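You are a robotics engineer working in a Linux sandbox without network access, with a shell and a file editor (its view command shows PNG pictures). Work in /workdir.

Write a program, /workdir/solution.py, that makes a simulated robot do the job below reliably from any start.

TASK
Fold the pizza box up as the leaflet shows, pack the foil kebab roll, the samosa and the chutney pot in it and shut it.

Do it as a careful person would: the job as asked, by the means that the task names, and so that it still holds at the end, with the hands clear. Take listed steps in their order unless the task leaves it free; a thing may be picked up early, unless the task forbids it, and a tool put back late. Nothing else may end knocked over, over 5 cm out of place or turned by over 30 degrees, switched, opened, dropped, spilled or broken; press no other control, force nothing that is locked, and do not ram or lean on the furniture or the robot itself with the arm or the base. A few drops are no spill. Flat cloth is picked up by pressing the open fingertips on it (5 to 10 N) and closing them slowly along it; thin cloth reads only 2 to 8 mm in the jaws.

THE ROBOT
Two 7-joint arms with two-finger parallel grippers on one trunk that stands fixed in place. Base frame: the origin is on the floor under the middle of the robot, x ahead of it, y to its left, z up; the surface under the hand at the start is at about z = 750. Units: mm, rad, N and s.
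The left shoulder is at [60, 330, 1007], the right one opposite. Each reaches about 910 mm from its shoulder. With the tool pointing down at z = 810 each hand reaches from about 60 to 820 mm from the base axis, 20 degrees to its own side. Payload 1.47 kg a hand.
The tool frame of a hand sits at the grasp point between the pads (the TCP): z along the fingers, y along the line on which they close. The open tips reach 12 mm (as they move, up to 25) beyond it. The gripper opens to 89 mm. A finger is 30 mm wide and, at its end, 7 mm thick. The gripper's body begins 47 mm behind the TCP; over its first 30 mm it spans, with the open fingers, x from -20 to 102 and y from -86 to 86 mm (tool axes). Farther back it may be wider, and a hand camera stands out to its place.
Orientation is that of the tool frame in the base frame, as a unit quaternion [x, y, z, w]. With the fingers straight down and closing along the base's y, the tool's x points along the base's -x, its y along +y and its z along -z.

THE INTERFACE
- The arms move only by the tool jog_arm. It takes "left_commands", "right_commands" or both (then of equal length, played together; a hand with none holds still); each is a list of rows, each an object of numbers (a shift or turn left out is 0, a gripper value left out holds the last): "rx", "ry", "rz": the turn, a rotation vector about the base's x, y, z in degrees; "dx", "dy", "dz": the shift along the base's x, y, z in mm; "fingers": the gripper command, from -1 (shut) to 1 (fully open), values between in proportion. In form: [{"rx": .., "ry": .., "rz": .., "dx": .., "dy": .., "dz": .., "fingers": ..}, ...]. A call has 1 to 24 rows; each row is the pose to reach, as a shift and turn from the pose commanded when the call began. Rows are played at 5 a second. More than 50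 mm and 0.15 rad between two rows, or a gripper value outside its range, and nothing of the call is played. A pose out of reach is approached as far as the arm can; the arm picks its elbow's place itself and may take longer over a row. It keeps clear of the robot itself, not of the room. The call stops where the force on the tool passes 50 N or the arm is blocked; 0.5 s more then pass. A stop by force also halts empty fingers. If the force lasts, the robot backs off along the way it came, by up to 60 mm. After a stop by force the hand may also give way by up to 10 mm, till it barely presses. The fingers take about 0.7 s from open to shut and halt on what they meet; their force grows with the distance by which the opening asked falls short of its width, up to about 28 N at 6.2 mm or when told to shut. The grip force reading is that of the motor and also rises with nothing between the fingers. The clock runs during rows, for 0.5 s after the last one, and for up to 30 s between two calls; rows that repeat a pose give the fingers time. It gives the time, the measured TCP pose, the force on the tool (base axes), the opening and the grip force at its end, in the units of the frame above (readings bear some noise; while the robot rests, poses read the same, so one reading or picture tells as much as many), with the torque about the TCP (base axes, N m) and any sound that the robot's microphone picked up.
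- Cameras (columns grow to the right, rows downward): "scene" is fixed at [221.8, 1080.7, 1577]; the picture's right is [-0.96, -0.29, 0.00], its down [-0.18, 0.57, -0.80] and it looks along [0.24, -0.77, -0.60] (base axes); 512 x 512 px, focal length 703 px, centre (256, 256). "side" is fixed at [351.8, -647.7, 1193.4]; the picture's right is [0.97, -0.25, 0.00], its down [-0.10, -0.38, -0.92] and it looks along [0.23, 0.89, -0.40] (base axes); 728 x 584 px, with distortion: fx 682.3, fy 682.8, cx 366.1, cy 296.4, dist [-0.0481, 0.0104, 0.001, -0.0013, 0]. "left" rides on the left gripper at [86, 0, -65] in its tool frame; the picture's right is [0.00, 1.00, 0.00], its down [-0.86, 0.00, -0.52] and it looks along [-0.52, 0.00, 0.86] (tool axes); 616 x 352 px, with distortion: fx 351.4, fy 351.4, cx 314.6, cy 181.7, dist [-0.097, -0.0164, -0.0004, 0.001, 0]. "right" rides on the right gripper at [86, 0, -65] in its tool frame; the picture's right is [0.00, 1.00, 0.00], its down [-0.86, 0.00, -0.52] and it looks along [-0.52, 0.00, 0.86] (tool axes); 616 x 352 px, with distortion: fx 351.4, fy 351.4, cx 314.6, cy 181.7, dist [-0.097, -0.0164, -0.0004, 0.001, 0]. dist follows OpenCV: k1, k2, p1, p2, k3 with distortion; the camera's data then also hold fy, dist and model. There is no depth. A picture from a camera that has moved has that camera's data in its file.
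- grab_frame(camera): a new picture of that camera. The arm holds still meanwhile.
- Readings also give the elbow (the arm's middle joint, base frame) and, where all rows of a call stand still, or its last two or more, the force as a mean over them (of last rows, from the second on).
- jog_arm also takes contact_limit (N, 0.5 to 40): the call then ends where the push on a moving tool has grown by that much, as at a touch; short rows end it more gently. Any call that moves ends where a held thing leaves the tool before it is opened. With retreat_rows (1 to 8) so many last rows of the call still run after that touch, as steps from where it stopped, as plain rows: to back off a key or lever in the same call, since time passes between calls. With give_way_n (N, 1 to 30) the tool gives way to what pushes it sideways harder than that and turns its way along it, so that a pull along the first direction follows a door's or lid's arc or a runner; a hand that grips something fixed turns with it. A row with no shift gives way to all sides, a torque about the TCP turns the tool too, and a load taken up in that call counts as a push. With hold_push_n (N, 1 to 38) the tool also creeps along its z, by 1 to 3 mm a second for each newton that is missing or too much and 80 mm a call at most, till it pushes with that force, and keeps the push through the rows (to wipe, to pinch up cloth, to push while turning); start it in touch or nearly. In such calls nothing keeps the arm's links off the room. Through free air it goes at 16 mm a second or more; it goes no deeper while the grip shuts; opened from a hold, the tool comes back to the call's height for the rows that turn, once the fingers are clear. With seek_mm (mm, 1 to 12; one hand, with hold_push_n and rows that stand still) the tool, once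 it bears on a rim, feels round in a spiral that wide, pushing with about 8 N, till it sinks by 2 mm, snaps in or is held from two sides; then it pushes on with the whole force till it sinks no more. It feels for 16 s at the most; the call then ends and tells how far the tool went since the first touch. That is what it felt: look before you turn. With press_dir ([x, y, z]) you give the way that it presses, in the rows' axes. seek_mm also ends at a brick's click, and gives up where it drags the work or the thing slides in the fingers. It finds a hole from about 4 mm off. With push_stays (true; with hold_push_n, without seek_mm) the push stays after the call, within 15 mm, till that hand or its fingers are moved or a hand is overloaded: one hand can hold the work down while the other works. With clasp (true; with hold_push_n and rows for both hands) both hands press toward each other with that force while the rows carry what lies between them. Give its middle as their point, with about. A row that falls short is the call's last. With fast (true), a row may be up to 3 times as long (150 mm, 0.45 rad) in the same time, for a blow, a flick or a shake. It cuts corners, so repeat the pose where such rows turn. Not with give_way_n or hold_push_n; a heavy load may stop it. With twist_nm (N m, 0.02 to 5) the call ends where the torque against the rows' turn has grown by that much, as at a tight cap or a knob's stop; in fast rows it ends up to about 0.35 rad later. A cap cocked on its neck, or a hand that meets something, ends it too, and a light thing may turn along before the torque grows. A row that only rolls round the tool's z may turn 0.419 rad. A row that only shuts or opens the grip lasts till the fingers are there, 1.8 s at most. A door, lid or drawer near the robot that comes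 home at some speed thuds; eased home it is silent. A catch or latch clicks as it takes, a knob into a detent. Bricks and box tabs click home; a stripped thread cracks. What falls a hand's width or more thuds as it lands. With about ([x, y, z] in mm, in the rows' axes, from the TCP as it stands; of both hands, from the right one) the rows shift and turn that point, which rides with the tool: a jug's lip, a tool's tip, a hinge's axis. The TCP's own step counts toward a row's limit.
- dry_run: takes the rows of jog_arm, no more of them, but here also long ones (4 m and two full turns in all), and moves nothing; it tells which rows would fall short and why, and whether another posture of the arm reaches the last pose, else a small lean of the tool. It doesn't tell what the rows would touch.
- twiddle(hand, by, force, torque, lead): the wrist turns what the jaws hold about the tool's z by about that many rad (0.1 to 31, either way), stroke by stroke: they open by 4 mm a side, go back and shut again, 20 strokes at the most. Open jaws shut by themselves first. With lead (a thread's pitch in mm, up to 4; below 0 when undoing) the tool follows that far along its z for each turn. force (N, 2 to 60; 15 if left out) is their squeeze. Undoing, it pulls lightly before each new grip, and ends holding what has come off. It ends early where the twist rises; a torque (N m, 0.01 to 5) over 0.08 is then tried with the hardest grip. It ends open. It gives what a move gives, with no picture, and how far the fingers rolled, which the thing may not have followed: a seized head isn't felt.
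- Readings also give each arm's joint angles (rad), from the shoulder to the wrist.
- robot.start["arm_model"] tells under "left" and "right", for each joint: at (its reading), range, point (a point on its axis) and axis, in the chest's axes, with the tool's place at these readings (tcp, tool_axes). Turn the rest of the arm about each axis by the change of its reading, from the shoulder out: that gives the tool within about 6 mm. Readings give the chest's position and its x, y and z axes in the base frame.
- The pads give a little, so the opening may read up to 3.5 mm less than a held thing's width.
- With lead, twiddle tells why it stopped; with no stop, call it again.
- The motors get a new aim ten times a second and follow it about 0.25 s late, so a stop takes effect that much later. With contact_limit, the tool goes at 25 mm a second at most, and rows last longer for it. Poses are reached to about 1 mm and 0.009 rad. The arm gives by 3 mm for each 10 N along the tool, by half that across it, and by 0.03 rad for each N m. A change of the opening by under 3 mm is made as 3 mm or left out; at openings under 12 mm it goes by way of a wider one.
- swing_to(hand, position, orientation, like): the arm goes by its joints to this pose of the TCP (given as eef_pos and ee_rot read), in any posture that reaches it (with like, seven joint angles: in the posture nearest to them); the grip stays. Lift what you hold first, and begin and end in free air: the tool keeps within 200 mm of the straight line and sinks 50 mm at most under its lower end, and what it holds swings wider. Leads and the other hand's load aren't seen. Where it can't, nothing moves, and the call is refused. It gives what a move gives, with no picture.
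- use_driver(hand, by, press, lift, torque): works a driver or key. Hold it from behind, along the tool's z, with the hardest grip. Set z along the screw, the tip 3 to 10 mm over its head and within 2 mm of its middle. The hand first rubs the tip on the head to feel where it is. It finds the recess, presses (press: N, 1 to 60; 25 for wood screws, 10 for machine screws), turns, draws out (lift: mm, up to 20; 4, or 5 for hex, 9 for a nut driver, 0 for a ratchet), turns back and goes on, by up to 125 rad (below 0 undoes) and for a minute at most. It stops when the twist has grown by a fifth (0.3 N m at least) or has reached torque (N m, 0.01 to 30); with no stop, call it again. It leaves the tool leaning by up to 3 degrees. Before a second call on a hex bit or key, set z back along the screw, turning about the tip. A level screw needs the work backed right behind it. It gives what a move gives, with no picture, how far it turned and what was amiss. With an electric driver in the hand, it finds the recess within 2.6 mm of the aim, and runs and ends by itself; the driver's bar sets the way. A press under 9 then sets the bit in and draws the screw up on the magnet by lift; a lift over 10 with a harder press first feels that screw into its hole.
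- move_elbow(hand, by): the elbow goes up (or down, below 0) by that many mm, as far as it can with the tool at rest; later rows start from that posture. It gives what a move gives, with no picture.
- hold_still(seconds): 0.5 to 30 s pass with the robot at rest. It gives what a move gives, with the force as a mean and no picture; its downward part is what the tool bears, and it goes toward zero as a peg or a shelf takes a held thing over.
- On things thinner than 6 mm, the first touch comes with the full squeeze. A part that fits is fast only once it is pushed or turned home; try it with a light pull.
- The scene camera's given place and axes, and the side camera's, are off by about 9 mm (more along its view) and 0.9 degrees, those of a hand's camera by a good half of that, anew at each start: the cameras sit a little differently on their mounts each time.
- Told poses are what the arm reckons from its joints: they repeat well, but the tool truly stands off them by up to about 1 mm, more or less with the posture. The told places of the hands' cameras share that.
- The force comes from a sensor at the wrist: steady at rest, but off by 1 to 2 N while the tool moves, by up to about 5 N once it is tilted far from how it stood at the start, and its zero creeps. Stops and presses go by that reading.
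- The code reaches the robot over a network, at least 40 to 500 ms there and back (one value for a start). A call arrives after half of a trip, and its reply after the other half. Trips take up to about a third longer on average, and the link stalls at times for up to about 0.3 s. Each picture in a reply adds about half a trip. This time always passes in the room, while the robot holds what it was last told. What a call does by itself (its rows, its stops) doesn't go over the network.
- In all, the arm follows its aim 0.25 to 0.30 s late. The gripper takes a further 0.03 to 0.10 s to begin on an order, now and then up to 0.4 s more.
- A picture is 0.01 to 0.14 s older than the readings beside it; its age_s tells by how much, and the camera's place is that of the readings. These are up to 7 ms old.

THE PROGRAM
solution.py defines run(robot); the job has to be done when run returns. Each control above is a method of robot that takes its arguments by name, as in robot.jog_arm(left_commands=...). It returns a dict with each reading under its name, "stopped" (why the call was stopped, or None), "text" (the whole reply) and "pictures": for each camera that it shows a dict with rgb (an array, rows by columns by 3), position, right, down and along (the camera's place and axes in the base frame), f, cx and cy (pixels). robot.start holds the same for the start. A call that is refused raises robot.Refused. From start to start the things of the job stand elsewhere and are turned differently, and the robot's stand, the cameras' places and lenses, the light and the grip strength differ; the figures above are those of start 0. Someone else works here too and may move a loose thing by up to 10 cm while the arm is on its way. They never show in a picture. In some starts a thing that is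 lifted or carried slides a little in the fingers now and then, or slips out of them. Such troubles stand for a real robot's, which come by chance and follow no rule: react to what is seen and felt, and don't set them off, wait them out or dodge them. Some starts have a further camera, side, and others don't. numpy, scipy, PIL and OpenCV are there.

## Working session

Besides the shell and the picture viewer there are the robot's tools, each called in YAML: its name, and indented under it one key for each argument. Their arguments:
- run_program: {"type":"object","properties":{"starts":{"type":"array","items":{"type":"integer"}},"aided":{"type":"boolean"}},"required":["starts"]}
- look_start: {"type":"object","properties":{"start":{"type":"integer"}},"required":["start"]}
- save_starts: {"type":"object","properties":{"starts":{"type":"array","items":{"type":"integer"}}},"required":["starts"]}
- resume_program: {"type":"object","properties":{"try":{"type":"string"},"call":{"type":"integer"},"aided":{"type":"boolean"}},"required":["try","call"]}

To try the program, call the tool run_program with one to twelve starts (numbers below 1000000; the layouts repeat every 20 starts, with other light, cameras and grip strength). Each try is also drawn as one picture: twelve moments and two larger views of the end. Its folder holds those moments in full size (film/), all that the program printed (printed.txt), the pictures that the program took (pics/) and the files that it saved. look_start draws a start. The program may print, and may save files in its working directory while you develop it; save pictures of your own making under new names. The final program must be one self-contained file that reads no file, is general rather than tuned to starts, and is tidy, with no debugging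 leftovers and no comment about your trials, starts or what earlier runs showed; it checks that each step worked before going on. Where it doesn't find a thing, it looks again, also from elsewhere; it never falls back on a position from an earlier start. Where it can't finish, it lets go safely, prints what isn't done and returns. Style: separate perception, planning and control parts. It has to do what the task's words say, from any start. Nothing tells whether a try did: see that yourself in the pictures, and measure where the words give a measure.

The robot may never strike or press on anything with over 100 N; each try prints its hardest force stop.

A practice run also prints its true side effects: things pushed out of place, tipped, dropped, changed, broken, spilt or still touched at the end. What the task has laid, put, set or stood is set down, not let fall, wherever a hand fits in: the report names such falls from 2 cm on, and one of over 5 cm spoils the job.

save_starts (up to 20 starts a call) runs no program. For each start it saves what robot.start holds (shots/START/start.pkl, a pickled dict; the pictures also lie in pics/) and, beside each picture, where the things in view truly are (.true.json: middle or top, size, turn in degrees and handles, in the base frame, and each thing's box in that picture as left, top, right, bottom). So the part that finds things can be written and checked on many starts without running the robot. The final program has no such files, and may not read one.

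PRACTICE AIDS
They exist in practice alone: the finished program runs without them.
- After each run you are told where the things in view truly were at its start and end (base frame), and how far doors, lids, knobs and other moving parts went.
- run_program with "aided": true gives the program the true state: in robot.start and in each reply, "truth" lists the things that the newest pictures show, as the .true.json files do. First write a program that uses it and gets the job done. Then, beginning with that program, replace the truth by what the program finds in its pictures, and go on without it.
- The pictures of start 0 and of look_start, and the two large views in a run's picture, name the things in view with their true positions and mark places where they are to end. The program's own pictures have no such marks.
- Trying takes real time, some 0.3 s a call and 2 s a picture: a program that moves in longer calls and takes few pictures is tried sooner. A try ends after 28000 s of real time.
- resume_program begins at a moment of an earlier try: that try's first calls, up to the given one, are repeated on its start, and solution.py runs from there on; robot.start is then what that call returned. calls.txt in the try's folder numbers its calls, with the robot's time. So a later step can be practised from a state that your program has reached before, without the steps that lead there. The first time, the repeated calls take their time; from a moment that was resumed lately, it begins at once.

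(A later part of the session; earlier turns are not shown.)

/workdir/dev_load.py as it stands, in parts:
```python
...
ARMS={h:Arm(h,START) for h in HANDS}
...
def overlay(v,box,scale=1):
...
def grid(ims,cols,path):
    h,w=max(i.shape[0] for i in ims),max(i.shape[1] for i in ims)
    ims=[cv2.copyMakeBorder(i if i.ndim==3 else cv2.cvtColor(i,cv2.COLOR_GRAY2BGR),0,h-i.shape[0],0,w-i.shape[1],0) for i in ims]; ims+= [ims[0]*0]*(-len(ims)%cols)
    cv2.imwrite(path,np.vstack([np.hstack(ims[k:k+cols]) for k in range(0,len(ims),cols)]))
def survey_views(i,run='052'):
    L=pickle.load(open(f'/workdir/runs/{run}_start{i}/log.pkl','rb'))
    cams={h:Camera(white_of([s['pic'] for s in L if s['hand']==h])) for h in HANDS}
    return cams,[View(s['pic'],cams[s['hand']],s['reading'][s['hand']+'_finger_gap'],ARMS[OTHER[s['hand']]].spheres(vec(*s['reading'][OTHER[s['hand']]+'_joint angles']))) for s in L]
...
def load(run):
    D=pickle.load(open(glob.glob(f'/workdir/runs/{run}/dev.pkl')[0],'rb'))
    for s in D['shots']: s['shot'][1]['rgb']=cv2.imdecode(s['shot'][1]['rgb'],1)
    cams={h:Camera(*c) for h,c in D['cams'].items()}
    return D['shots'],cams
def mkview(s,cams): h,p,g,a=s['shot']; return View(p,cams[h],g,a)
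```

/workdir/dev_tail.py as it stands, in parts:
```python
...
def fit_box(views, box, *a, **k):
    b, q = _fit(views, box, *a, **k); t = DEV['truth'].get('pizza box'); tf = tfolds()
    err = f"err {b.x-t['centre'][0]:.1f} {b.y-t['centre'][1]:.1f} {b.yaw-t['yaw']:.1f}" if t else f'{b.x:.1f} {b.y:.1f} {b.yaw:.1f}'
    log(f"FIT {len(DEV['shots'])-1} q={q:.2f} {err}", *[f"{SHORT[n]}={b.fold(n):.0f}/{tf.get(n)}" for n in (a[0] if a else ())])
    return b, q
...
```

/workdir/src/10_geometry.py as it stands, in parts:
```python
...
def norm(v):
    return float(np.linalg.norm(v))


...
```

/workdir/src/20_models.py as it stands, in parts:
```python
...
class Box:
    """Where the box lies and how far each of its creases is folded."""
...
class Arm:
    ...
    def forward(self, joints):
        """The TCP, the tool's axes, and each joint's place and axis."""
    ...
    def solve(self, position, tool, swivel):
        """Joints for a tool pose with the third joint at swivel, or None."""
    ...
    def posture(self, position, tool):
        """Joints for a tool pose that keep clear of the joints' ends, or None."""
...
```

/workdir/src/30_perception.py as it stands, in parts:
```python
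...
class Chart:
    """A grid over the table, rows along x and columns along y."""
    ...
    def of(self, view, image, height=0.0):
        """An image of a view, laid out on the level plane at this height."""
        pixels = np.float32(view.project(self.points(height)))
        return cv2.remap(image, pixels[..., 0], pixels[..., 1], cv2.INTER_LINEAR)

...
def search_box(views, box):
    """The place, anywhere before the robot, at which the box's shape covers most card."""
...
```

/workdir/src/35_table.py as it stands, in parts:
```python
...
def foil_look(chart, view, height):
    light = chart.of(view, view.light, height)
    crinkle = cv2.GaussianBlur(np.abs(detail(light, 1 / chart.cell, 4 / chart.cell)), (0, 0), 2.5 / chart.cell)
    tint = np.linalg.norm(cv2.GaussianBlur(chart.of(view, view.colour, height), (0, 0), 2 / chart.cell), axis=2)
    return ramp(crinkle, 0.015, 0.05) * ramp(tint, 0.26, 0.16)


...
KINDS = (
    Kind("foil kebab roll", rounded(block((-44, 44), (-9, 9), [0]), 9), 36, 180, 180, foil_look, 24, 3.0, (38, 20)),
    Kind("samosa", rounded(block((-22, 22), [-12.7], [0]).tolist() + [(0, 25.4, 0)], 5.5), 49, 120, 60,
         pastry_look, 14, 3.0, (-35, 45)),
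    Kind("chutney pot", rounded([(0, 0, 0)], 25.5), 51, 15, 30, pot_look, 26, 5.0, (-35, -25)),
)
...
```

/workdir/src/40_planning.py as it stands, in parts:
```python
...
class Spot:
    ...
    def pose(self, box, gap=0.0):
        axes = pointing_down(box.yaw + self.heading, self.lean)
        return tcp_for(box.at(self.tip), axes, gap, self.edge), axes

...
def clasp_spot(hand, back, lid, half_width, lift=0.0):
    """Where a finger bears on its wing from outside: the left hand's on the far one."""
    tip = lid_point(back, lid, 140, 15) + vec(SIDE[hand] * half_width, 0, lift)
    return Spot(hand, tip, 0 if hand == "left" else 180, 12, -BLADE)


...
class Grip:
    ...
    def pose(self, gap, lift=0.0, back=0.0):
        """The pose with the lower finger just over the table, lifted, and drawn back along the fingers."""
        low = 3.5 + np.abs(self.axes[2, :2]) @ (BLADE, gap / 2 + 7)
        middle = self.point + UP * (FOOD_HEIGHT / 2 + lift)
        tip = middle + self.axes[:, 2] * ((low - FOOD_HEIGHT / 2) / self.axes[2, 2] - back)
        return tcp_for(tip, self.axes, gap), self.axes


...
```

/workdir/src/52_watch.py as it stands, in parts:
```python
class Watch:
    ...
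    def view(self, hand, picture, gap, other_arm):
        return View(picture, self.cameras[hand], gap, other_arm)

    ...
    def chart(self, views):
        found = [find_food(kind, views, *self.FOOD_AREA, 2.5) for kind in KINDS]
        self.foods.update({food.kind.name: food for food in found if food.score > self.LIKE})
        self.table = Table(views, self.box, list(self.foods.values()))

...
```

```bash
cd /workdir && cat > t7.py <<'EOF'
from dev_load import *
def knots(h,q):
    tcp,tool,places,_=ARMS[h].forward(q); k=[*places[[0,2,3,4,6]],tcp-85*tool[:,2],tcp-76*tool[:,2]+92*tool[:,0]]
    return np.vstack([np.linspace(a,b,25) for a,b in zip(k,k[1:])])
def clear(ql,qr):
    a,b=knots('left',ql),knots('right',qr); d=np.linalg.norm(a[:,None]-b[None],axis=2); i,j=np.unravel_index(d.argmin(),d.shape); return round(d.min()),i//25,j//25
if __name__=='__main__':
  for box in (Box(454,39,-1),Box(464,29,0),Box(369,-39,12),Box(464,-40,0),Box(464,-40,-15),Box(520,-50,0)):
    print(box)
    for ll,lr in ((0,0),(60,60),(140,140),(140,60),(60,140)):
        out=[]
        for sw in (0.6,0.9,1.2):
            pl=clasp_spot('left',27,0,128,ll).pose(box); pr=clasp_spot('right',27,0,128,lr).pose(box)
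            ql=ARMS['left'].solve(*pl,sw); qr=ARMS['right'].posture(*pr)
            out.append(None if ql is None or qr is None else clear(ql,qr))
        print(ll,lr,out,pr[0], ARMS['left'].posture(*pl), qr)
EOF
python3 t7.py; cat plan20.py | head -50
```

```text
Box(x=454, y=39, yaw=-1, folds={})
0 0 [(167, np.int64(0), np.int64(5)), (167, np.int64(0), np.int64(5)), (166, np.int64(0), np.int64(5))] [310.9  302.92 872.8 ] [-0.41  0.59  0.6   1.58 -0.31  1.29  0.24] [ 0.9   0.87  0.6   1.17 -0.7   1.23 -1.57]
60 60 [(141, np.int64(0), np.int64(5)), (141, np.int64(0), np.int64(5)), (139, np.int64(0), np.int64(5))] [310.9  302.92 932.8 ] [-0.4   0.53  0.6   1.49 -0.26  1.42  0.21] [ 0.93  0.83  0.6   1.06 -0.65  1.35 -1.62]
140 140 [(99, np.int64(2), np.int64(3)), (112, np.int64(2), np.int64(3)), (114, np.int64(0), np.int64(5))] [ 310.9   302.92 1012.8 ] [-0.36  0.5   0.6   1.29 -0.24  1.64  0.2 ] [ 1.02  0.85  0.6   0.77 -0.65  1.58 -1.71]
140 60 [(142, np.int64(0), np.int64(5)), (141, np.int64(0), np.int64(5)), (139, np.int64(0), np.int64(5))] [310.9  302.92 932.8 ] [-0.36  0.5   0.6   1.29 -0.24  1.64  0.2 ] [ 0.93  0.83  0.6   1.06 -0.65  1.35 -1.62]
60 140 [(95, np.int64(2), np.int64(3)), (111, np.int64(2), np.int64(3)), (118, np.int64(0), np.int64(5))] [ 310.9   302.92 1012.8 ] [-0.4   0.53  0.6   1.49 -0.26  1.42  0.21] [ 1.02  0.85  0.6   0.77 -0.65  1.58 -1.71]
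Box(x=464, y=29, yaw=0, folds={})
0 0 [(175, np.int64(0), np.int64(5)), (174, np.int64(0), np.int64(5)), (173, np.int64(0), np.int64(5))] [316.32 290.39 872.8 ] [-0.39  0.61  0.6   1.55 -0.31  1.3   0.27] [ 0.86  0.82  0.6   1.25 -0.69  1.19 -1.58]
60 60 [(149, np.int64(0), np.int64(5)), (149, np.int64(0), np.int64(5)), (148, np.int64(0), np.int64(5))] [316.32 290.39 932.8 ] [-0.38  0.55  0.6   1.45 -0.27  1.44  0.24] [ 0.89  0.77  0.6   1.16 -0.63  1.31 -1.64]
140 140 [(104, np.int64(2), np.int64(3)), (116, np.int64(2), np.int64(3)), (124, np.int64(0), np.int64(5))] [ 316.32  290.39 1012.8 ] [-0.34  0.53  0.6   1.25 -0.24  1.65  0.23] [ 0.96  0.78  0.6   0.91 -0.61  1.52 -1.72]
140 60 [(149, np.int64(0), np.int64(5)), (149, np.int64(0), np.int64(5)), (147, np.int64(0), np.int64(5))] [316.32 290.39 932.8 ] [-0.34  0.53  0.6   1.25 -0.24  1.65  0.23] [ 0.89  0.77  0.6   1.16 -0.63  1.31 -1.64]
60 140 [(100, np.int64(2), np.int64(3)), (118, np.int64(2), np.int64(3)), (129, np.int64(0), np.int64(5))] [ 316.32  290.39 1012.8 ] [-0.38  0.55  0.6   1.45 -0.27  1.44  0.24] [ 0.96  0.78  0.6   0.91 -0.61  1.52 -1.72]
Box(x=369, y=-39, yaw=12, folds={})
0 0 [(170, np.int64(0), np.int64(3)), (171, np.int64(0), np.int64(3)), (171, np.int64(0), np.int64(4))] [170.2  185.97 872.8 ] [-0.43  0.08  0.6   2.22  0.04  1.05  0.36] [ 0.86  0.31  0.6   2.02 -0.5   0.86 -1.59]
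60 60 [(164, np.int64(0), np.int64(5)), (164, np.int64(0), np.int64(5)), (164, np.int64(0), np.int64(5))] [170.2  185.97 932.8 ] [-0.44 -0.02  0.6   2.13  0.09  1.22  0.33] [ 0.87  0.21  0.6   1.95 -0.38  0.99 -1.69]
140 140 [(162, np.int64(0), np.int64(5)), (159, np.int64(0), np.int64(5)), (149, np.int64(0), np.int64(5))] [ 170.2   185.97 1012.8 ] [-0.46 -0.09  0.6   1.96  0.12  1.45  0.31] [ 0.88  0.13  0.6   1.8  -0.3   1.18 -1.77]
140 60 [(164, np.int64(0), np.int64(5)), (164, np.int64(0), np.int64(5)), (160, np.int64(0), np.int64(3))] [170.2  185.97 932.8 ] [-0.46 -0.09  0.6   1.96  0.12  1.45  0.31] [ 0.87  0.21  0.6   1.95 -0.38  0.99 -1.69]
60 140 [(164, np.int64(0), np.int64(5)), (163, np.int64(0), np.int64(5)), (161, np.int64(0), np.int64(5))] [ 170.2   185.97 1012.8 ] [-0.44 -0.02  0.6   2.13  0.09  1.22  0.33] [ 0.88  0.13  0.6   1.8  -0.3   1.18 -1.77]
Box(x=464, y=-40, yaw=0, folds={})
0 0 [(202, np.int64(0), np.int64(5)), (202, np.int64(0), np.int64(5)), (202, np.int64(0), np.int64(5))] [316.32 221.39 872.8 ] [-0.27  0.64  0.6   1.5  -0.3   1.31  0.38] [ 0.71  0.58  0.6   1.65 -0.61  1.01 -1.58]
60 60 [(180, np.int64(2), np.int64(3)), (182, np.int64(0), np.int64(5)), (182, np.int64(0), np.int64(5))] [316.32 221.39 932.8 ] [-0.25  0.59  0.6   1.41 -0.26  1.45  0.36] [ 0.73  0.51  0.6   1.57 -0.53  1.13 -1.66]
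140 140 [(133, np.int64(2), np.int64(3)), (148, np.int64(2), np.int64(3)), (164, np.int64(2), np.int64(3))] [ 316.32  221.39 1012.8 ] [-0.21  0.57  0.6   1.19 -0.24  1.67  0.34] [ 0.76  0.46  0.6   1.4  -0.47  1.32 -1.73]
140 60 [(179, np.int64(0), np.int64(5)), (181, np.int64(0), np.int64(5)), (181, np.int64(0), np.int64(5))] [316.32 221.39 932.8 ] [-0.21  0.57  0.6   1.19 -0.24  1.67  0.34] [ 0.73  0.51  0.6   1.57 -0.53  1.13 -1.66]
60 140 [(131, np.int64(2), np.int64(3)), (152, np.int64(2), np.int64(3)), (173, np.int64(0), np.int64(5))] [ 316.32  221.39 1012.8 ] [-0.25  0.59  0.6   1.41 -0.26  1.45  0.36] [ 0.76  0.46  0.6   1.4  -0.47  1.32 -1.73]
Box(x=464, y=-40, yaw=-15, folds={})
0 0 [(104, np.int64(2), np.int64(3)), (110, np.int64(2), np.int64(3)), (110, np.int64(2), np.int64(3))] [389.  250.7 872.8] [-0.04  0.96  0.6   0.95 -0.46  1.55  0.18] [ 0.75  0.83  0.6   1.23 -0.69  1.23 -1.45]
60 60 [(62, np.int64(2), np.int64(3)), (64, np.int64(2), np.int64(3)), (63, np.int64(2), np.int64(3))] [389.  250.7 932.8] [ 0.01  0.96  0.6   0.77 -0.45  1.72  0.15] [ 0.78  0.79  0.6   1.13 -0.64  1.35 -1.51]
140 140 [None, None, None] [ 389.   250.7 1012.8] None [ 0.85  0.8   0.6   0.86 -0.62  1.57 -1.59]
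140 60 [None, None, None] [389.  250.7 932.8] None [ 0.78  0.79  0.6   1.13 -0.64  1.35 -1.51]
60 140 [(27, np.int64(2), np.int64(4)), (38, np.int64(2), np.int64(4)), (46, np.int64(2), np.int64(4))] [ 389.   250.7 1012.8] [ 0.01  0.96  0.6   0.77 -0.45  1.72  0.15] [ 0.85  0.8   0.6   0.86 -0.62  1.57 -1.59]
Box(x=520, y=-50, yaw=0, folds={})
0 0 [(176, np.int64(2), np.int64(3)), (184, np.int64(2), np.int64(3)), (186, np.int64(2), np.int64(3))] [372.32 211.39 872.8 ] [-0.16  0.88  0.6   1.11 -0.39  1.48  0.38] [ 0.64  0.63  0.6   1.58 -0.63  1.02 -1.68]
60 60 [(141, np.int64(2), np.int64(3)), (149, np.int64(2), np.int64(3)), (154, np.int64(2), np.int64(3))] [372.32 211.39 932.8 ] [-0.12  0.86  0.6   0.96 -0.37  1.63  0.36] [ 0.65  0.56  0.6   1.5  -0.55  1.14 -1.75]
140 140 [None, None, None] [ 372.32  211.39 1012.8 ] None [ 0.69  0.51  0.6   1.33 -0.49  1.33 -1.82]
140 60 [None, None, None] [372.32 211.39 932.8 ] None [ 0.65  0.56  0.6   1.5  -0.55  1.14 -1.75]
60 140 [(108, np.int64(2), np.int64(3)), (126, np.int64(2), np.int64(4)), (140, np.int64(2), np.int64(4))] [ 372.32  211.39 1012.8 ] [-0.12  0.86  0.6   0.96 -0.37  1.63  0.36] [ 0.69  0.51  0.6   1.33 -0.49  1.33 -1.82]
import json,glob,numpy as np,cv2
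half=[(0,-207.5),(33,-207.5),(33,-210.5),(69,-210.5),(69,-207.5),(88,-207.5),(90,-156.5),(93,-150),(93,-96.5),(95,-96),(95,-152),(133,-152),(143,-132),(144.5,-93),(144.5,93),(143,132),(133,152),(95,152),(95,96),(93,96.5),(93,149),(88,150),(88,155),(110,165),(126,183),(133.5,205),(133.5,310),(88,327),(82,332),(70,378),(0,378)]
out=np.array(half+[(-x,y) for x,y in half[::-1]],float)
def things(i):
    T={}
    for f in glob.glob(f'shots/{i}/pics/*.true.json'):
        for t in json.load(open(f))['things']: T[t['name']]=t
    return T
if __name__=='__main__':
  ims=[]
  for i in range(20):
    T=things(i); b=T['pizza box']; c=np.array(b['centre'][:2]); a=np.radians(b['yaw'])
    ref=T.get('peach saucer'); sh=np.array(ref['centre'][:2])-[595,-195] if ref else None
    if sh is None:
        ref=T['toothpick holder']; sh=np.array(ref['centre'][:2])-[429,-161]
    s=.4; im=np.full((260,400,3),255,np.uint8)
    P=lambda p:np.int32(np.round(np.stack([(620-(np.array(p)[...,1]-sh[1]))*s,(880-(np.array(p)[...,0]-sh[0]))*s],-1)))
    Rm=np.array([[np.cos(a),-np.sin(a)],[np.sin(a),np.cos(a)]])
    cv2.fillPoly(im,[P(out@Rm.T+c)],(120,170,200))
    cv2.line(im,P(np.array([350,-500])+sh),P(np.array([350,700])+sh),(0,0,0))
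    for n,t in T.items():
        if 'size' in t and 'centre' in t and not n.startswith('pizza'):
            w,l,_=t['size']
            if t['tilt']>45: w=t['size'][2]
            box=cv2.boxPoints((tuple(t['centre'][:2]),(w,l),t['yaw']))
            col=(0,0,255) if n in('samosa','chutney pot','foil kebab roll') else (100,100,100)
            if abs(w-l)<1 : cv2.circle(im,P(t['centre'][:2]),int(w/2*s),col)
            else: cv2.polylines(im,[P(box)],True,col)
    cv2.putText(im,f"{i} sh{sh} c{c} y{b['yaw']}",(2,12),0,.4,(0,0,0)); cv2.rectangle(im,(0,0),(399,259),(0,0,0)); ims.append(im)
    print(i,sh,c-sh,b['yaw'],[(n[:3],(np.array(T[n]['centre'][:2])-sh).tolist()) for n in('foil kebab roll','samosa','chutney pot') if n in T], sorted(n for n in T if not n.startswith('pizza')) if i<3 else '')
  cv2.imwrite('v/a.png',np.vstack([np.hstack(ims[k:k+4]) for k in range(0,20,4)]))
```

```bash
cd /workdir && for s in 0 5; do echo == $s; sed -n '/STEP pack the foil/,/STEP shut/p' runs/059_start$s/log.txt | sed 's/\[\[.*ls=90.*rlw=[0-9]*\]//' | grep -v "^FIT" | cut -c1-190 | head -75; done
```

```text
== 0
STEP pack the foil kebab roll call 437 cpu 18
  # 438 877.1 jog_ r [449.3   6.4 940.4] F[0.4 0.1 0.1] g0.0/20.3 
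  # 439 879.3 swin r [ 330.3 -269.7 1079.9] F[ 0.4 -0.1  0. ] g0.0/20.2 
  # 440 881.9 swin l [377.7 -14.7 943.8] F[ 0.2 -0.3 -0.2] g0.0/21.2 
  # 442 884.1 jog_ l [378.6 -14.6 943.7] F[ 0.3 -0.3 -0.2] g36.0/0.0 
  # 443 885.6 jog_ l [377.1 -15.3 884.4] F[ 0.1 -0.3 -0.3] g36.0/0.1 
  # 444 890.2 jog_ l [377.  -15.8 794.5] F[ 0.5 -0.6 -0.1] g36.0/0.1 
  # 445 891.6 jog_ l [376.8 -15.7 794.2] F[ 0.5 -0.5 -0.2] g2.7/24.9 
  # 446 895.6 jog_ l [372.   27.3 794. ] F[ 0.4 -0.2 -0.2] g2.7/25.5 
  # 447 897.0 jog_ l [372.   27.3 794. ] F[ 0.3 -0.4 -0.2] g30.0/0.1 
  # 448 898.7 jog_ l [371.6  27.5 944.1] F[ 0.5 -0.4 -0.4] g30.0/0.1 
  # 449 900.1 jog_ l [371.9  27.3 944.4] F[ 0.4 -0.5 -0.2] g0.0/22.8 
  # 451 905.2 swin l [710.8 149.6 931.3] F[ 0.2 -0.5 -0.2] g0.0/23.3 
FOOD 57 foil kebab roll s=0.79 [723.5 147.5] 81 ([725.0, 146.0, 764.0], -95.0, 0)
  # 453 907.6 jog_ l [709.8 150.2 836.2] F[ 0.4 -0.4 -0.1] g56.4/0.0 
FOOD 58 foil kebab roll s=0.72 [724.5 144. ] 83 ([725.0, 146.0, 764.0], -95.0, 0)
  # 455 909.7 jog_ l [709.8 150.2 836.2] F[ 0.5 -0.4  0. ] g56.4/0.1 
  # 456 912.8 jog_ l [721.1 146.9 782.8] F[ 0.5 -0.3  0.1] g56.4/0.1 
  # 457 914.4 jog_ l [720.9 146.9 783.8] F[ 0.7 -0.4 -0.3] g42.3/0.0 
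  # 458 915.5 jog_ l [720.9 146.9 783.7] F[ 0.7 -0.3 -0.2] g42.3/0.0 
  # 459 917.7 jog_ l [720.6 147.5 782.6] F[ 1. -1.  1.] g36.3/1.8 
  # 460 919.0 jog_ l [720.5 147.6 782.4] F[ 0.5 -0.4 -0.1] g39.9/0.0 
  # 461 920.5 jog_ l [720.7 147.6 783.1] F[ 0.2 -0.3  1.5] g35.7/2.0 
  # 462 921.5 jog_ l [720.5 147.6 782.8] F[ 0.4 -0.5 -0.1] g39.6/0.1 
  # 463 922.8 jog_ l [721.1 147.5 783.6] F[ 0.2 -0.5  2. ] g33.9/2.9 
  # 464 924.0 jog_ l [720.6 147.8 783. ] F[ 0.6 -0.4 -0.2] g38.7/0.1 
  # 465 925.6 jog_ l [720.7 147.7 782.9] F[ 0.7 -0.6  0.1] g34.5/0.4  stopped in row 1 (left hand): the held thing left the tool; the commanded pose is now the measured one
  # 466 926.6 jog_ l [720.6 147.  783. ] F[ 0.3 -0.1  0.3] g33.9/0.9 
  # 467 928.2 jog_ l [720.6 146.9 783. ] F[ 0.5 -0.6  0. ] g37.2/0.2 
  # 468 929.9 jog_ l [720.7 146.9 782.5] F[0.  0.  0.6] g33.6/1.4  stopped in row 1 (left hand): the held thing left the tool; the commanded pose is now the measured one
  # 469 931.0 jog_ l [720.8 146.9 783. ] F[ 0.4 -0.3  0.1] g33.6/1.6 
  # 470 932.6 jog_ l [720.9 146.9 782.9] F[ 0.5 -0.2 -0.1] g36.3/0.0 
  # 471 933.8 jog_ l [720.9 146.8 783.3] F[ 0.5 -0.3  0.4] g29.7/2.8 
  # 472 935.4 jog_ l [721.7 147.  783.8] F[ 0.4 -0.3  0.1] g34.8/1.3 
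  # 473 936.8 jog_ l [721.4 147.  783.8] F[ 0.2 -0.7  0.3] g29.1/3.5 
  # 474 939.2 jog_ l [717.9 147.5 873.2] F[ 0.6 -0.3 -0.7] g29.1/3.2 
  # 475 942.2 jog_ l [496.8  48.3 876.6] F[ 0.6 -0.3 -1.1] g29.1/3.1 
  # 476 946.9 jog_ l [497.4  47.6 800.6] F[ 0.6 -0.5 -0.8] g29.1/3.6 
  # 477 948.0 jog_ l [497.9  47.5 799. ] F[ 0.6 -0.4 -1. ] g29.1/3.7 
  # 478 949.2 jog_ l [497.8  48.  796.4] F[ 0.7 -0.4 -1.1] g29.1/3.0 
  # 479 950.2 jog_ l [497.8  48.1 793.5] F[ 0.4 -0.3 -1. ] g29.1/2.9 
  # 480 951.3 jog_ l [497.8  48.  791.5] F[ 0.5 -0.4 -0.9] g29.1/3.1 
  # 481 952.3 jog_ l [497.8  48.  788.7] F[ 0.4 -0.3 -1. ] g29.1/3.1 
  # 482 953.3 jog_ l [498.   48.1 786.6] F[ 0.4 -0.5 -0.6] g29.1/3.2 
  # 483 954.6 jog_ l [497.6  48.  785.7] F[ 0.6 -0.2  0.1] g48.0/0.0 
  # 484 956.3 jog_ l [488.9  49.5 824.7] F[ 0.5 -0.5 -0.2] g48.0/0.1 
  # 485 957.7 jog_ l [485.2  50.5 935.8] F[ 0.1 -0.2 -0.6] g48.0/0.0 
  # 486 959.2 jog_ l [485.5  50.2 935.8] F[ 0.6 -0.4 -0.2] g0.0/20.9 
FOOD 59 foil kebab roll s=0.63 [501.4  40.4] 90 ([504.0, 46.0, 767.0], -89.0, 0)
DONE pack the foil kebab roll 
STEP pack the samosa call 487 cpu 20
  # 488 961.3 jog_ l [486.2  50.  941.3] F[ 0.3 -0.6 -0.4] g0.0/20.4 
  # 489 965.5 swin l [686.  268.8 921.7] F[ 0.3 -0.4 -0.2] g0.0/20.5 
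FOOD 60 samosa s=0.89 [688.2 258. ] 106 ([682.0, 258.0, 764.0], 103.0, 0)
  # 491 968.0 jog_ l [684.7 267.8 827.2] F[ 0.3 -0.5 -0.7] g69.3/0.1 
FOOD 61 samosa s=0.96 [686.2 259. ] 104 ([682.0, 258.0, 764.0], 103.0, 0)
  # 493 970.0 jog_ l [684.8 268.1 827.7] F[ 0.3 -0.3 -0.3] g69.3/0.0 
  # 494 973.1 jog_ l [685.2 268.1 773.1] F[ 0.5 -0.3 -0.3] g69.3/0.1 
  # 495 974.7 jog_ l [685.  268.  775.5] F[ 0.2 -0.3 -0.2] g55.2/0.1 
  # 496 975.7 jog_ l [685.1 268.  775.6] F[ 0.3 -0.4 -0.2] g55.2/0.0 
  # 497 977.5 jog_ l [685.  268.  776.4] F[ 0.2 -0.5 -0.2] g52.5/5.8 
  # 498 980.0 jog_ l [684.6 268.3 866. ] F[ 0.3 -0.2 -0.8] g52.5/6.4 
  # 499 983.5 jog_ l [430.4  77.5 868.5] F[ 0.4 -0.3 -0.8] g51.9/5.2 
  # 500 987.4 jog_ l [430.1  77.7 792.8] F[ 0.2 -0.5 -0.7] g51.9/5.5 
  # 501 988.4 jog_ l [430.2  77.7 790.6] F[ 0.3 -0.5 -0.7] g51.9/5.7 
  # 502 989.5 jog_ l [430.4  77.4 787.8] F[ 0.4 -0.3 -0.6] g51.9/6.1 
  # 503 990.5 jog_ l [430.5  77.7 785.6] F[ 0.3 -0.4 -0.7] g51.9/5.8 
  # 504 991.6 jog_ l [430.6  77.6 783.1] F[ 0.4 -0.5 -0.6] g51.9/5.6 
  # 505 992.7 jog_ l [430.8  77.5 780.8] F[ 0.4 -0.3 -0.2] g52.5/5.7 
  # 506 993.8 jog_ l [431.   77.5 779.1] F[0.1 0.  1.8] g52.5/5.6 
  # 507 995.0 jog_ l [431.   77.5 777.9] F[ 0.4 -0.4 -0.2] g61.5/0.1 
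  # 508 996.8 jog_ l [431.1  77.9 817.7] F[ 0.5 -0.3 -0.2] g61.2/0.0 
  # 509 998.3 jog_ l [430.3  78.3 928.2] F[ 0.6 -0.1 -0.5] g61.2/0.0 
  # 510 1000.0 jog_ l [430.3  77.9 929. ] F[ 0.5 -0.5 -0.3] g0.0/22.3 
FOOD 62 samosa s=0.96 [439.1  70.8] 115 ([434.0, 69.0, 767.0], 117.0, 0)
== 5
STEP pack the foil kebab roll call 447 cpu 18
  # 448 827.4 jog_ r [491.4  41.8 939.8] F[-0.6  0.7 -0.3] g0.0/20.1 
  # 449 829.8 swin r [ 330.1 -270.1 1080. ] F[-0.1  0.5  0.2] g0.0/20.1 
  # 450 831.5 swin l [420.5  10.5 943.8] F[ 0.3  0.4 -0.6] g0.0/21.6 
  # 452 833.0 jog_ l [420.8  10.2 944.3] F[ 0.3  0.  -0.2] g35.9/0.1 
  # 453 834.4 jog_ l [423.2   7.  884.5] F[ 0.  -0.1 -0.2] g35.9/0.0 
  # 454 838.8 jog_ l [423.2   7.1 794.7] F[-0.2  0.1  0. ] g35.9/0.1 
  # 455 840.1 jog_ l [423.1   7.3 794.7] F[-0.2  0.1 -0.1] g2.7/24.9 
  # 456 843.1 jog_ l [423.2  71.  794.7] F[-0.4 -0.4 -0.4] g2.7/24.6 
  # 457 844.2 jog_ l [423.2  71.1 794.6] F[-0.3  0.  -0.3] g30.0/0.0 
  # 458 845.8 jog_ l [422.5  70.6 943.9] F[-0.3 -0.1 -0.9] g30.0/0.1 
  # 459 846.9 jog_ l [422.8  70.2 944.3] F[ 0.  -0.2 -0.2] g0.0/22.3 
  # 461 852.1 swin l [770.6  20.9 933.7] F[ 0.2 -0.1  0. ] g0.0/22.8 
FOOD 57 foil kebab roll s=0.68 [799.5   7. ] 99 ([801.0, 7.0, 764.0], -83.0, 0)
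  # 463 854.8 jog_ l [770.6  19.9 839. ] F[-0.3  0.   0. ] g56.1/0.0 
FOOD 58 foil kebab roll s=0.48 [797.5   0.5] 104 ([801.0, 7.0, 764.0], -83.0, 0)
  # 465 857.1 jog_ l [770.6  20.  838.9] F[-0.1 -0.1  0. ] g56.1/0.0 
  # 466 860.1 jog_ l [790.5  10.3 788.2] F[-0.3 -0.1 -0.1] g56.1/0.1 
  # 467 861.2 jog_ l [791.2  10.7 788.4] F[-0.1  0.1  0.3] g42.4/0.2 
  # 468 862.3 jog_ l [791.2  10.7 788.5] F[-0.4  0.   0.1] g42.0/0.1 
  # 469 863.6 jog_ l [791.3  10.9 789.2] F[ 0.1 -0.1  1.4] g37.6/1.6 
  # 470 865.1 jog_ l [791.1  11.  788.4] F[-0.1 -0.1 -0.4] g40.7/0.4 
  # 471 866.2 jog_ l [791.6  10.6 789.5] F[ 0.6 -0.2  1.8] g36.8/1.9 
  # 472 867.7 jog_ l [791.6  10.5 788.5] F[-0.2  0.   0.4] g39.7/0.3 
  # 473 868.8 jog_ l [791.7  10.5 789.5] F[-0.4  0.   1.7] g35.7/2.5 
  # 474 869.8 jog_ l [791.6  10.3 788.3] F[-0.2 -0.1 -0.2] g38.9/0.6 
  # 475 871.0 jog_ l [791.5  10.7 789.9] F[-0.1 -0.1  2.6] g34.0/3.4 
  # 476 872.1 jog_ l [785.8  13.7 824. ] F[ 0.  0. -1.] g33.2/1.6  stopped in row 3 (left hand): the held thing left the tool; the commanded pose is now the measured one
SETBACK stopped in row 3 (left hand): the held thing left the tool; the commanded pose is now the measured one line [1825, 1670, 1430, 1048, 1045, 1022] ['logged', 'pack', 'set_down', 'move'
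  # 477 873.3 jog_ l [785.8  13.7 824.2] F[-0.1 -0.1 -0.5] g47.2/0.2 
  # 478 874.8 jog_ l [785.4  13.3 940.3] F[0.  0.  0.3] g47.2/0.0 
  # 479 877.9 swin l [ 330.2  329.7 1079.9] F[ 0.  -0.3 -0.1] g47.2/0.0 
  # 480 879.3 jog_ l [ 330.4  329.7 1079.9] F[ 0.  -0.2 -0.2] g0.0/20.1 r [ 330.3 -270.  1080.1] F[-0.3  0.2 -0.1] g0.0/19.8 
  # 481 881.9 swin l [ 310.2  230.1 1120.6] F[-0.2 -0.2 -0.1] g0.0/19.5 
  # 482 884.6 swin r [ 310.  -190.2 1120.1] F[-0.1  0.2  0. ] g0.0/19.7 
  # 485 888.5 swin l [ 640.   199.3 1090. ] F[-0.1  0.   0. ] g0.0/20.1 
  # 486 891.8 swin r [ 640.  -109.6 1090.1] F[-0.2  0.5  0.6] g0.0/19.9 
  # 489 894.8 swin l [ 520.   330.5 1090.2] F[ 0.   0.1 -0.6] g0.0/20.1 
  # 490 897.0 swin r [ 519.7 -230.6 1089.6] F[0.1 0.1 0.1] g0.0/19.5 
FOOD 64 foil kebab roll s=0.60 [794.   16.5] 105 ([797.0, 17.0, 764.0], -73.0, 0)
FOOD 64 samosa s=0.84 [791.5 149. ] 30 ([788.0, 146.0, 764.0], 152.0, 0)
FOOD 64 chutney pot s=0.84 [ 666.5 -123.5] 0 ([665.0, -122.0, 764.0], -65.0, 0)
  # 493 902.4 swin r [ 330.1 -269.7 1079.7] F[-0.2  0.3  0.1] g0.0/19.5 
  # 494 905.7 swin l [767.2  29.8 933.1] F[-0.2  0.   0.1] g0.0/20.1 
FOOD 65 foil kebab roll s=0.76 [795.5  14. ] 101 ([797.0, 17.0, 764.0], -73.0, 0)
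  # 496 907.7 jog_ l [766.4  29.7 838.6] F[-0.5 -0.3 -0.1] g56.1/0.1 
FOOD 66 foil kebab roll s=0.62 [793.5  16.5] 97 ([797.0, 17.0, 764.0], -73.0, 0)
  # 498 909.1 jog_ l [766.4  29.7 838.7] F[-0.4 -0.4 -0.1] g56.1/0.2 
  # 499 912.2 jog_ l [786.9  21.1 787.8] F[-0.3 -0.2  0.3] g56.1/0.1 
  # 500 913.4 jog_ l [787.   21.5 788.1] F[-0.1  0.1  0.5] g42.4/0.3 
  # 501 914.4 jog_ l [787.   21.4 788. ] F[ 0.  -0.2  0.3] g42.4/0.1 
  # 502 916.4 jog_ l [787.1  21.4 788. ] F[ 0.2  0.2 -0.1] g38.9/0.4  stopped in row 1 (left hand): the held thing left the tool; the commanded pose is now the measured one
  # 503 917.7 jog_ l [787.7  21.2 787. ] F[0.  0.1 0.2] g38.0/0.7  stopped in row 1 (left hand): the held thing left the tool; the commanded pose is now the measured one
  # 504 918.6 jog_ l [787.1  20.8 788. ] F[-0.2 -0.1 -0.2] g38.0/0.5 
  # 505 920.2 jog_ l [787.2  20.8 788.1] F[-0.1  0.   0.2] g40.7/0.0 
  # 506 921.3 jog_ l [787.6  21.1 789. ] F[ 0.  -0.2  1.9] g36.3/1.7 
  # 507 922.8 jog_ l [787.1  20.8 787.7] F[-0.3 -0.4 -0.2] g39.7/0.4 
  # 508 924.0 jog_ l [787.5  21.2 789.4] F[0.5 0.1 1.6] g35.7/2.3 
  # 509 925.5 jog_ l [787.1  21.4 787.9] F[-0.5 -0.2 -0.3] g38.9/1.3 
  # 510 926.6 jog_ l [787.9  21.4 790.2] F[-0.1 -0.2  2.6] g34.0/3.4 
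  # 511 928.2 jog_ l [781.3  23.2 827.9] F[-0.4 -0.2 -0.4] g33.2/1.2  stopped in row 4 (left hand): the held thing left the tool; the commanded pose is now the measured one
SETBACK stopped in row 4 (left hand): the held thing left the tool; the commanded pose is now the measured one line [1825, 1670, 1430, 1048, 1045, 1022] ['logged', 'pack', 'set_down', 'move'
FAILED pack the foil kebab roll 
  # 512 929.4 jog_ l [781.3  23.4 827.8] F[-0.3 -0.2 -0.1] g47.2/0.1 
  # 513 930.9 jog_ l [780.6  23.3 940.2] F[-0.5  0.   0.4] g47.2/0.1 
  # 514 934.0 swin l [ 330.1  330.5 1080.1] F[-0.2  0.   0.1] g47.2/0.1 
```

```bash
cd /workdir && ls -d runs/05[2-9]* | tr '\n' ' '; cat > t8.py <<'EOF'
from dev_load import *
import sys
S,cams=load('059_start14')
V=[mkview(s,cams) for s in S[:8]]
T={}
for s in S[:8]: T.update(s['truth'])
print({n:(t.get('centre'),t.get('size')) for n,t in T.items() if not n.startswith('pizza')})
k=KINDS[0]
ims=[]
for c in (T[k.name]['centre'][:2],(371,-421)):
    ch=Chart(np.subtract(c,100),np.add(c,100),1.0)
    for v in V:
        im=overlay(v,None); ims.append(ch.of(v,im,26)[::-1,::-1])
    for v in V:
        ims.append(np.uint8(255*np.clip(foil_look(ch,v,26)*ch.of(v,v.seen,26),0,1))[::-1,::-1])
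grid(ims,8,'v/a.png')
EOF
python3 t8.py
```

```text
runs/052_start1 runs/052_start11 runs/052_start14 runs/052_start18 runs/052_start2 runs/052_start5 runs/052_start7 runs/052_start9 runs/053_start0 runs/053_start1 runs/053_start14 runs/053_start18 runs/053_start5 runs/053_start8 runs/054_start0 runs/054_start1 runs/054_start14 runs/054_start5 runs/055_start0 runs/056_start0 runs/057_start0 runs/057_start1 runs/057_start14 runs/058_start0 runs/058_start14 runs/059_start0 runs/059_start1 runs/059_start14 runs/059_start5 {'foil kebab roll': ([678.0, -57.0, 764.0], [105.0, 36.0, 28.0]), 'samosa': ([635.0, 132.0, 764.0], [55.0, 49.0, 29.0]), 'chutney pot': ([671.0, -293.0, 764.0], [51.0, 51.0, 29.0]), 'toothpick holder': ([379.0, -361.0, 764.0], [29.0, 29.0, 62.0]), 'holder cap': ([354.0, -384.0, 764.0], [29.0, 29.0, 11.0]), 'peach saucer': ([545.0, -395.0, 761.0], [138.0, 138.0, 22.0]), 'tumbler': ([630.0, 295.0, 796.0], [80.0, 78.0, 92.0]), 'mug': ([765.0, 275.0, 797.0], [116.0, 78.0, 95.0]), 'teaspoon': ([595.0, 430.0, 757.0], [140.0, 29.0, 14.0]), 'box leaflet': ([814.0, -128.0, 878.0], [400.0, 188.0, 257.0])}
```

View /workdir/v/a.png

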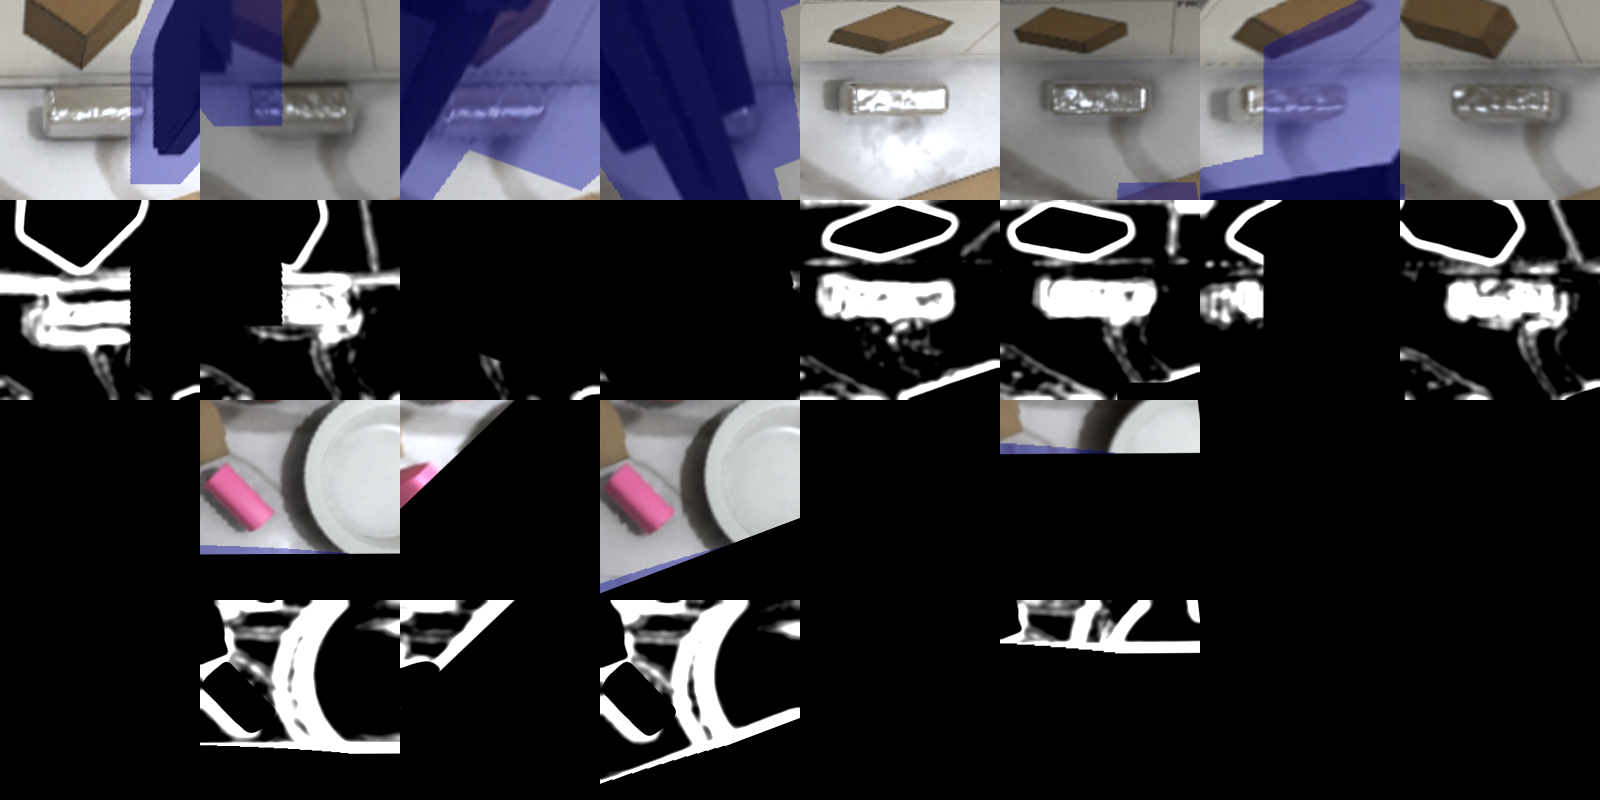

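```bash
cd /workdir && cat > mkset.py <<'EOF'
"""collect (tag, views, truth) sets for the food finders"""
from dev_load import *
import os
def sets(runs):
    for r in runs:
        S,cams=load(r); T={}
        for s in S[:8]: T.update(s['truth'])
        if len(S)>=8 and S[0]['step'].startswith('find'): yield r,'survey',[mkview(s,cams) for s in S[:8]],T,None
        for i,s in enumerate(S):
            if s['step'].startswith('pack'): yield r,i,[mkview(s,cams)],s['truth'],s
def old():
    import json
    for i in (2,7,9,11):
        cams,V=survey_views(i); b,_=fit_box(V,search_box(V,Box()),calibrate=True,spans=(16,12,8,5,3,3))
        T={}
        for f in glob.glob(f'shots/{i}/pics/*.true.json'):
            for t in json.load(open(f))['things']: T[t['name']]=t
        yield f'052_start{i}','survey',V,T,None
EOF
cat > t8.py <<'EOF'
from mkset import *
import dev_load as D
def crinkle(chart,view,height,a=1.2,b=4):
    light=cv2.GaussianBlur(chart.of(view,view.light,height),(0,0),a/chart.cell)
    gx,gy=np.gradient(light,chart.cell)
    xx,xy,yy=(cv2.GaussianBlur(p,(0,0),b/chart.cell) for p in (gx*gx,gx*gy,gy*gy))
    return np.sqrt(np.maximum((xx+yy)/2-np.hypot((xx-yy)/2,xy),0))
ims=[]
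k=KINDS[0]
for r,i,V,T,s in list(sets(['059_start0','059_start5','059_start14','059_start1','053_start8','053_start18']))+list(old()):
    if k.name not in T: continue
    c=T[k.name]['centre'][:2]; ch=Chart(np.subtract(c,80),np.add(c,80),1.25)
    if s and 'foil' not in s['step']: continue
    for v in (V[4:6] if i=='survey' else V):
        if ch.of(v,v.seen,26)[40:90,30:100].mean()<.9: continue
        a=ch.of(v,overlay(v,None),26)[::-1,::-1]
        b=cv2.cvtColor(np.uint8(np.clip(crinkle(ch,v,26)/0.04,0,1)*255*ch.of(v,v.seen,26))[::-1,::-1],cv2.COLOR_GRAY2BGR)
        ims.append(np.hstack([a,b]))
print(len(ims))
grid(ims[:48],6,'v/a.png')
EOF
python3 t8.py
```

```text
34
```

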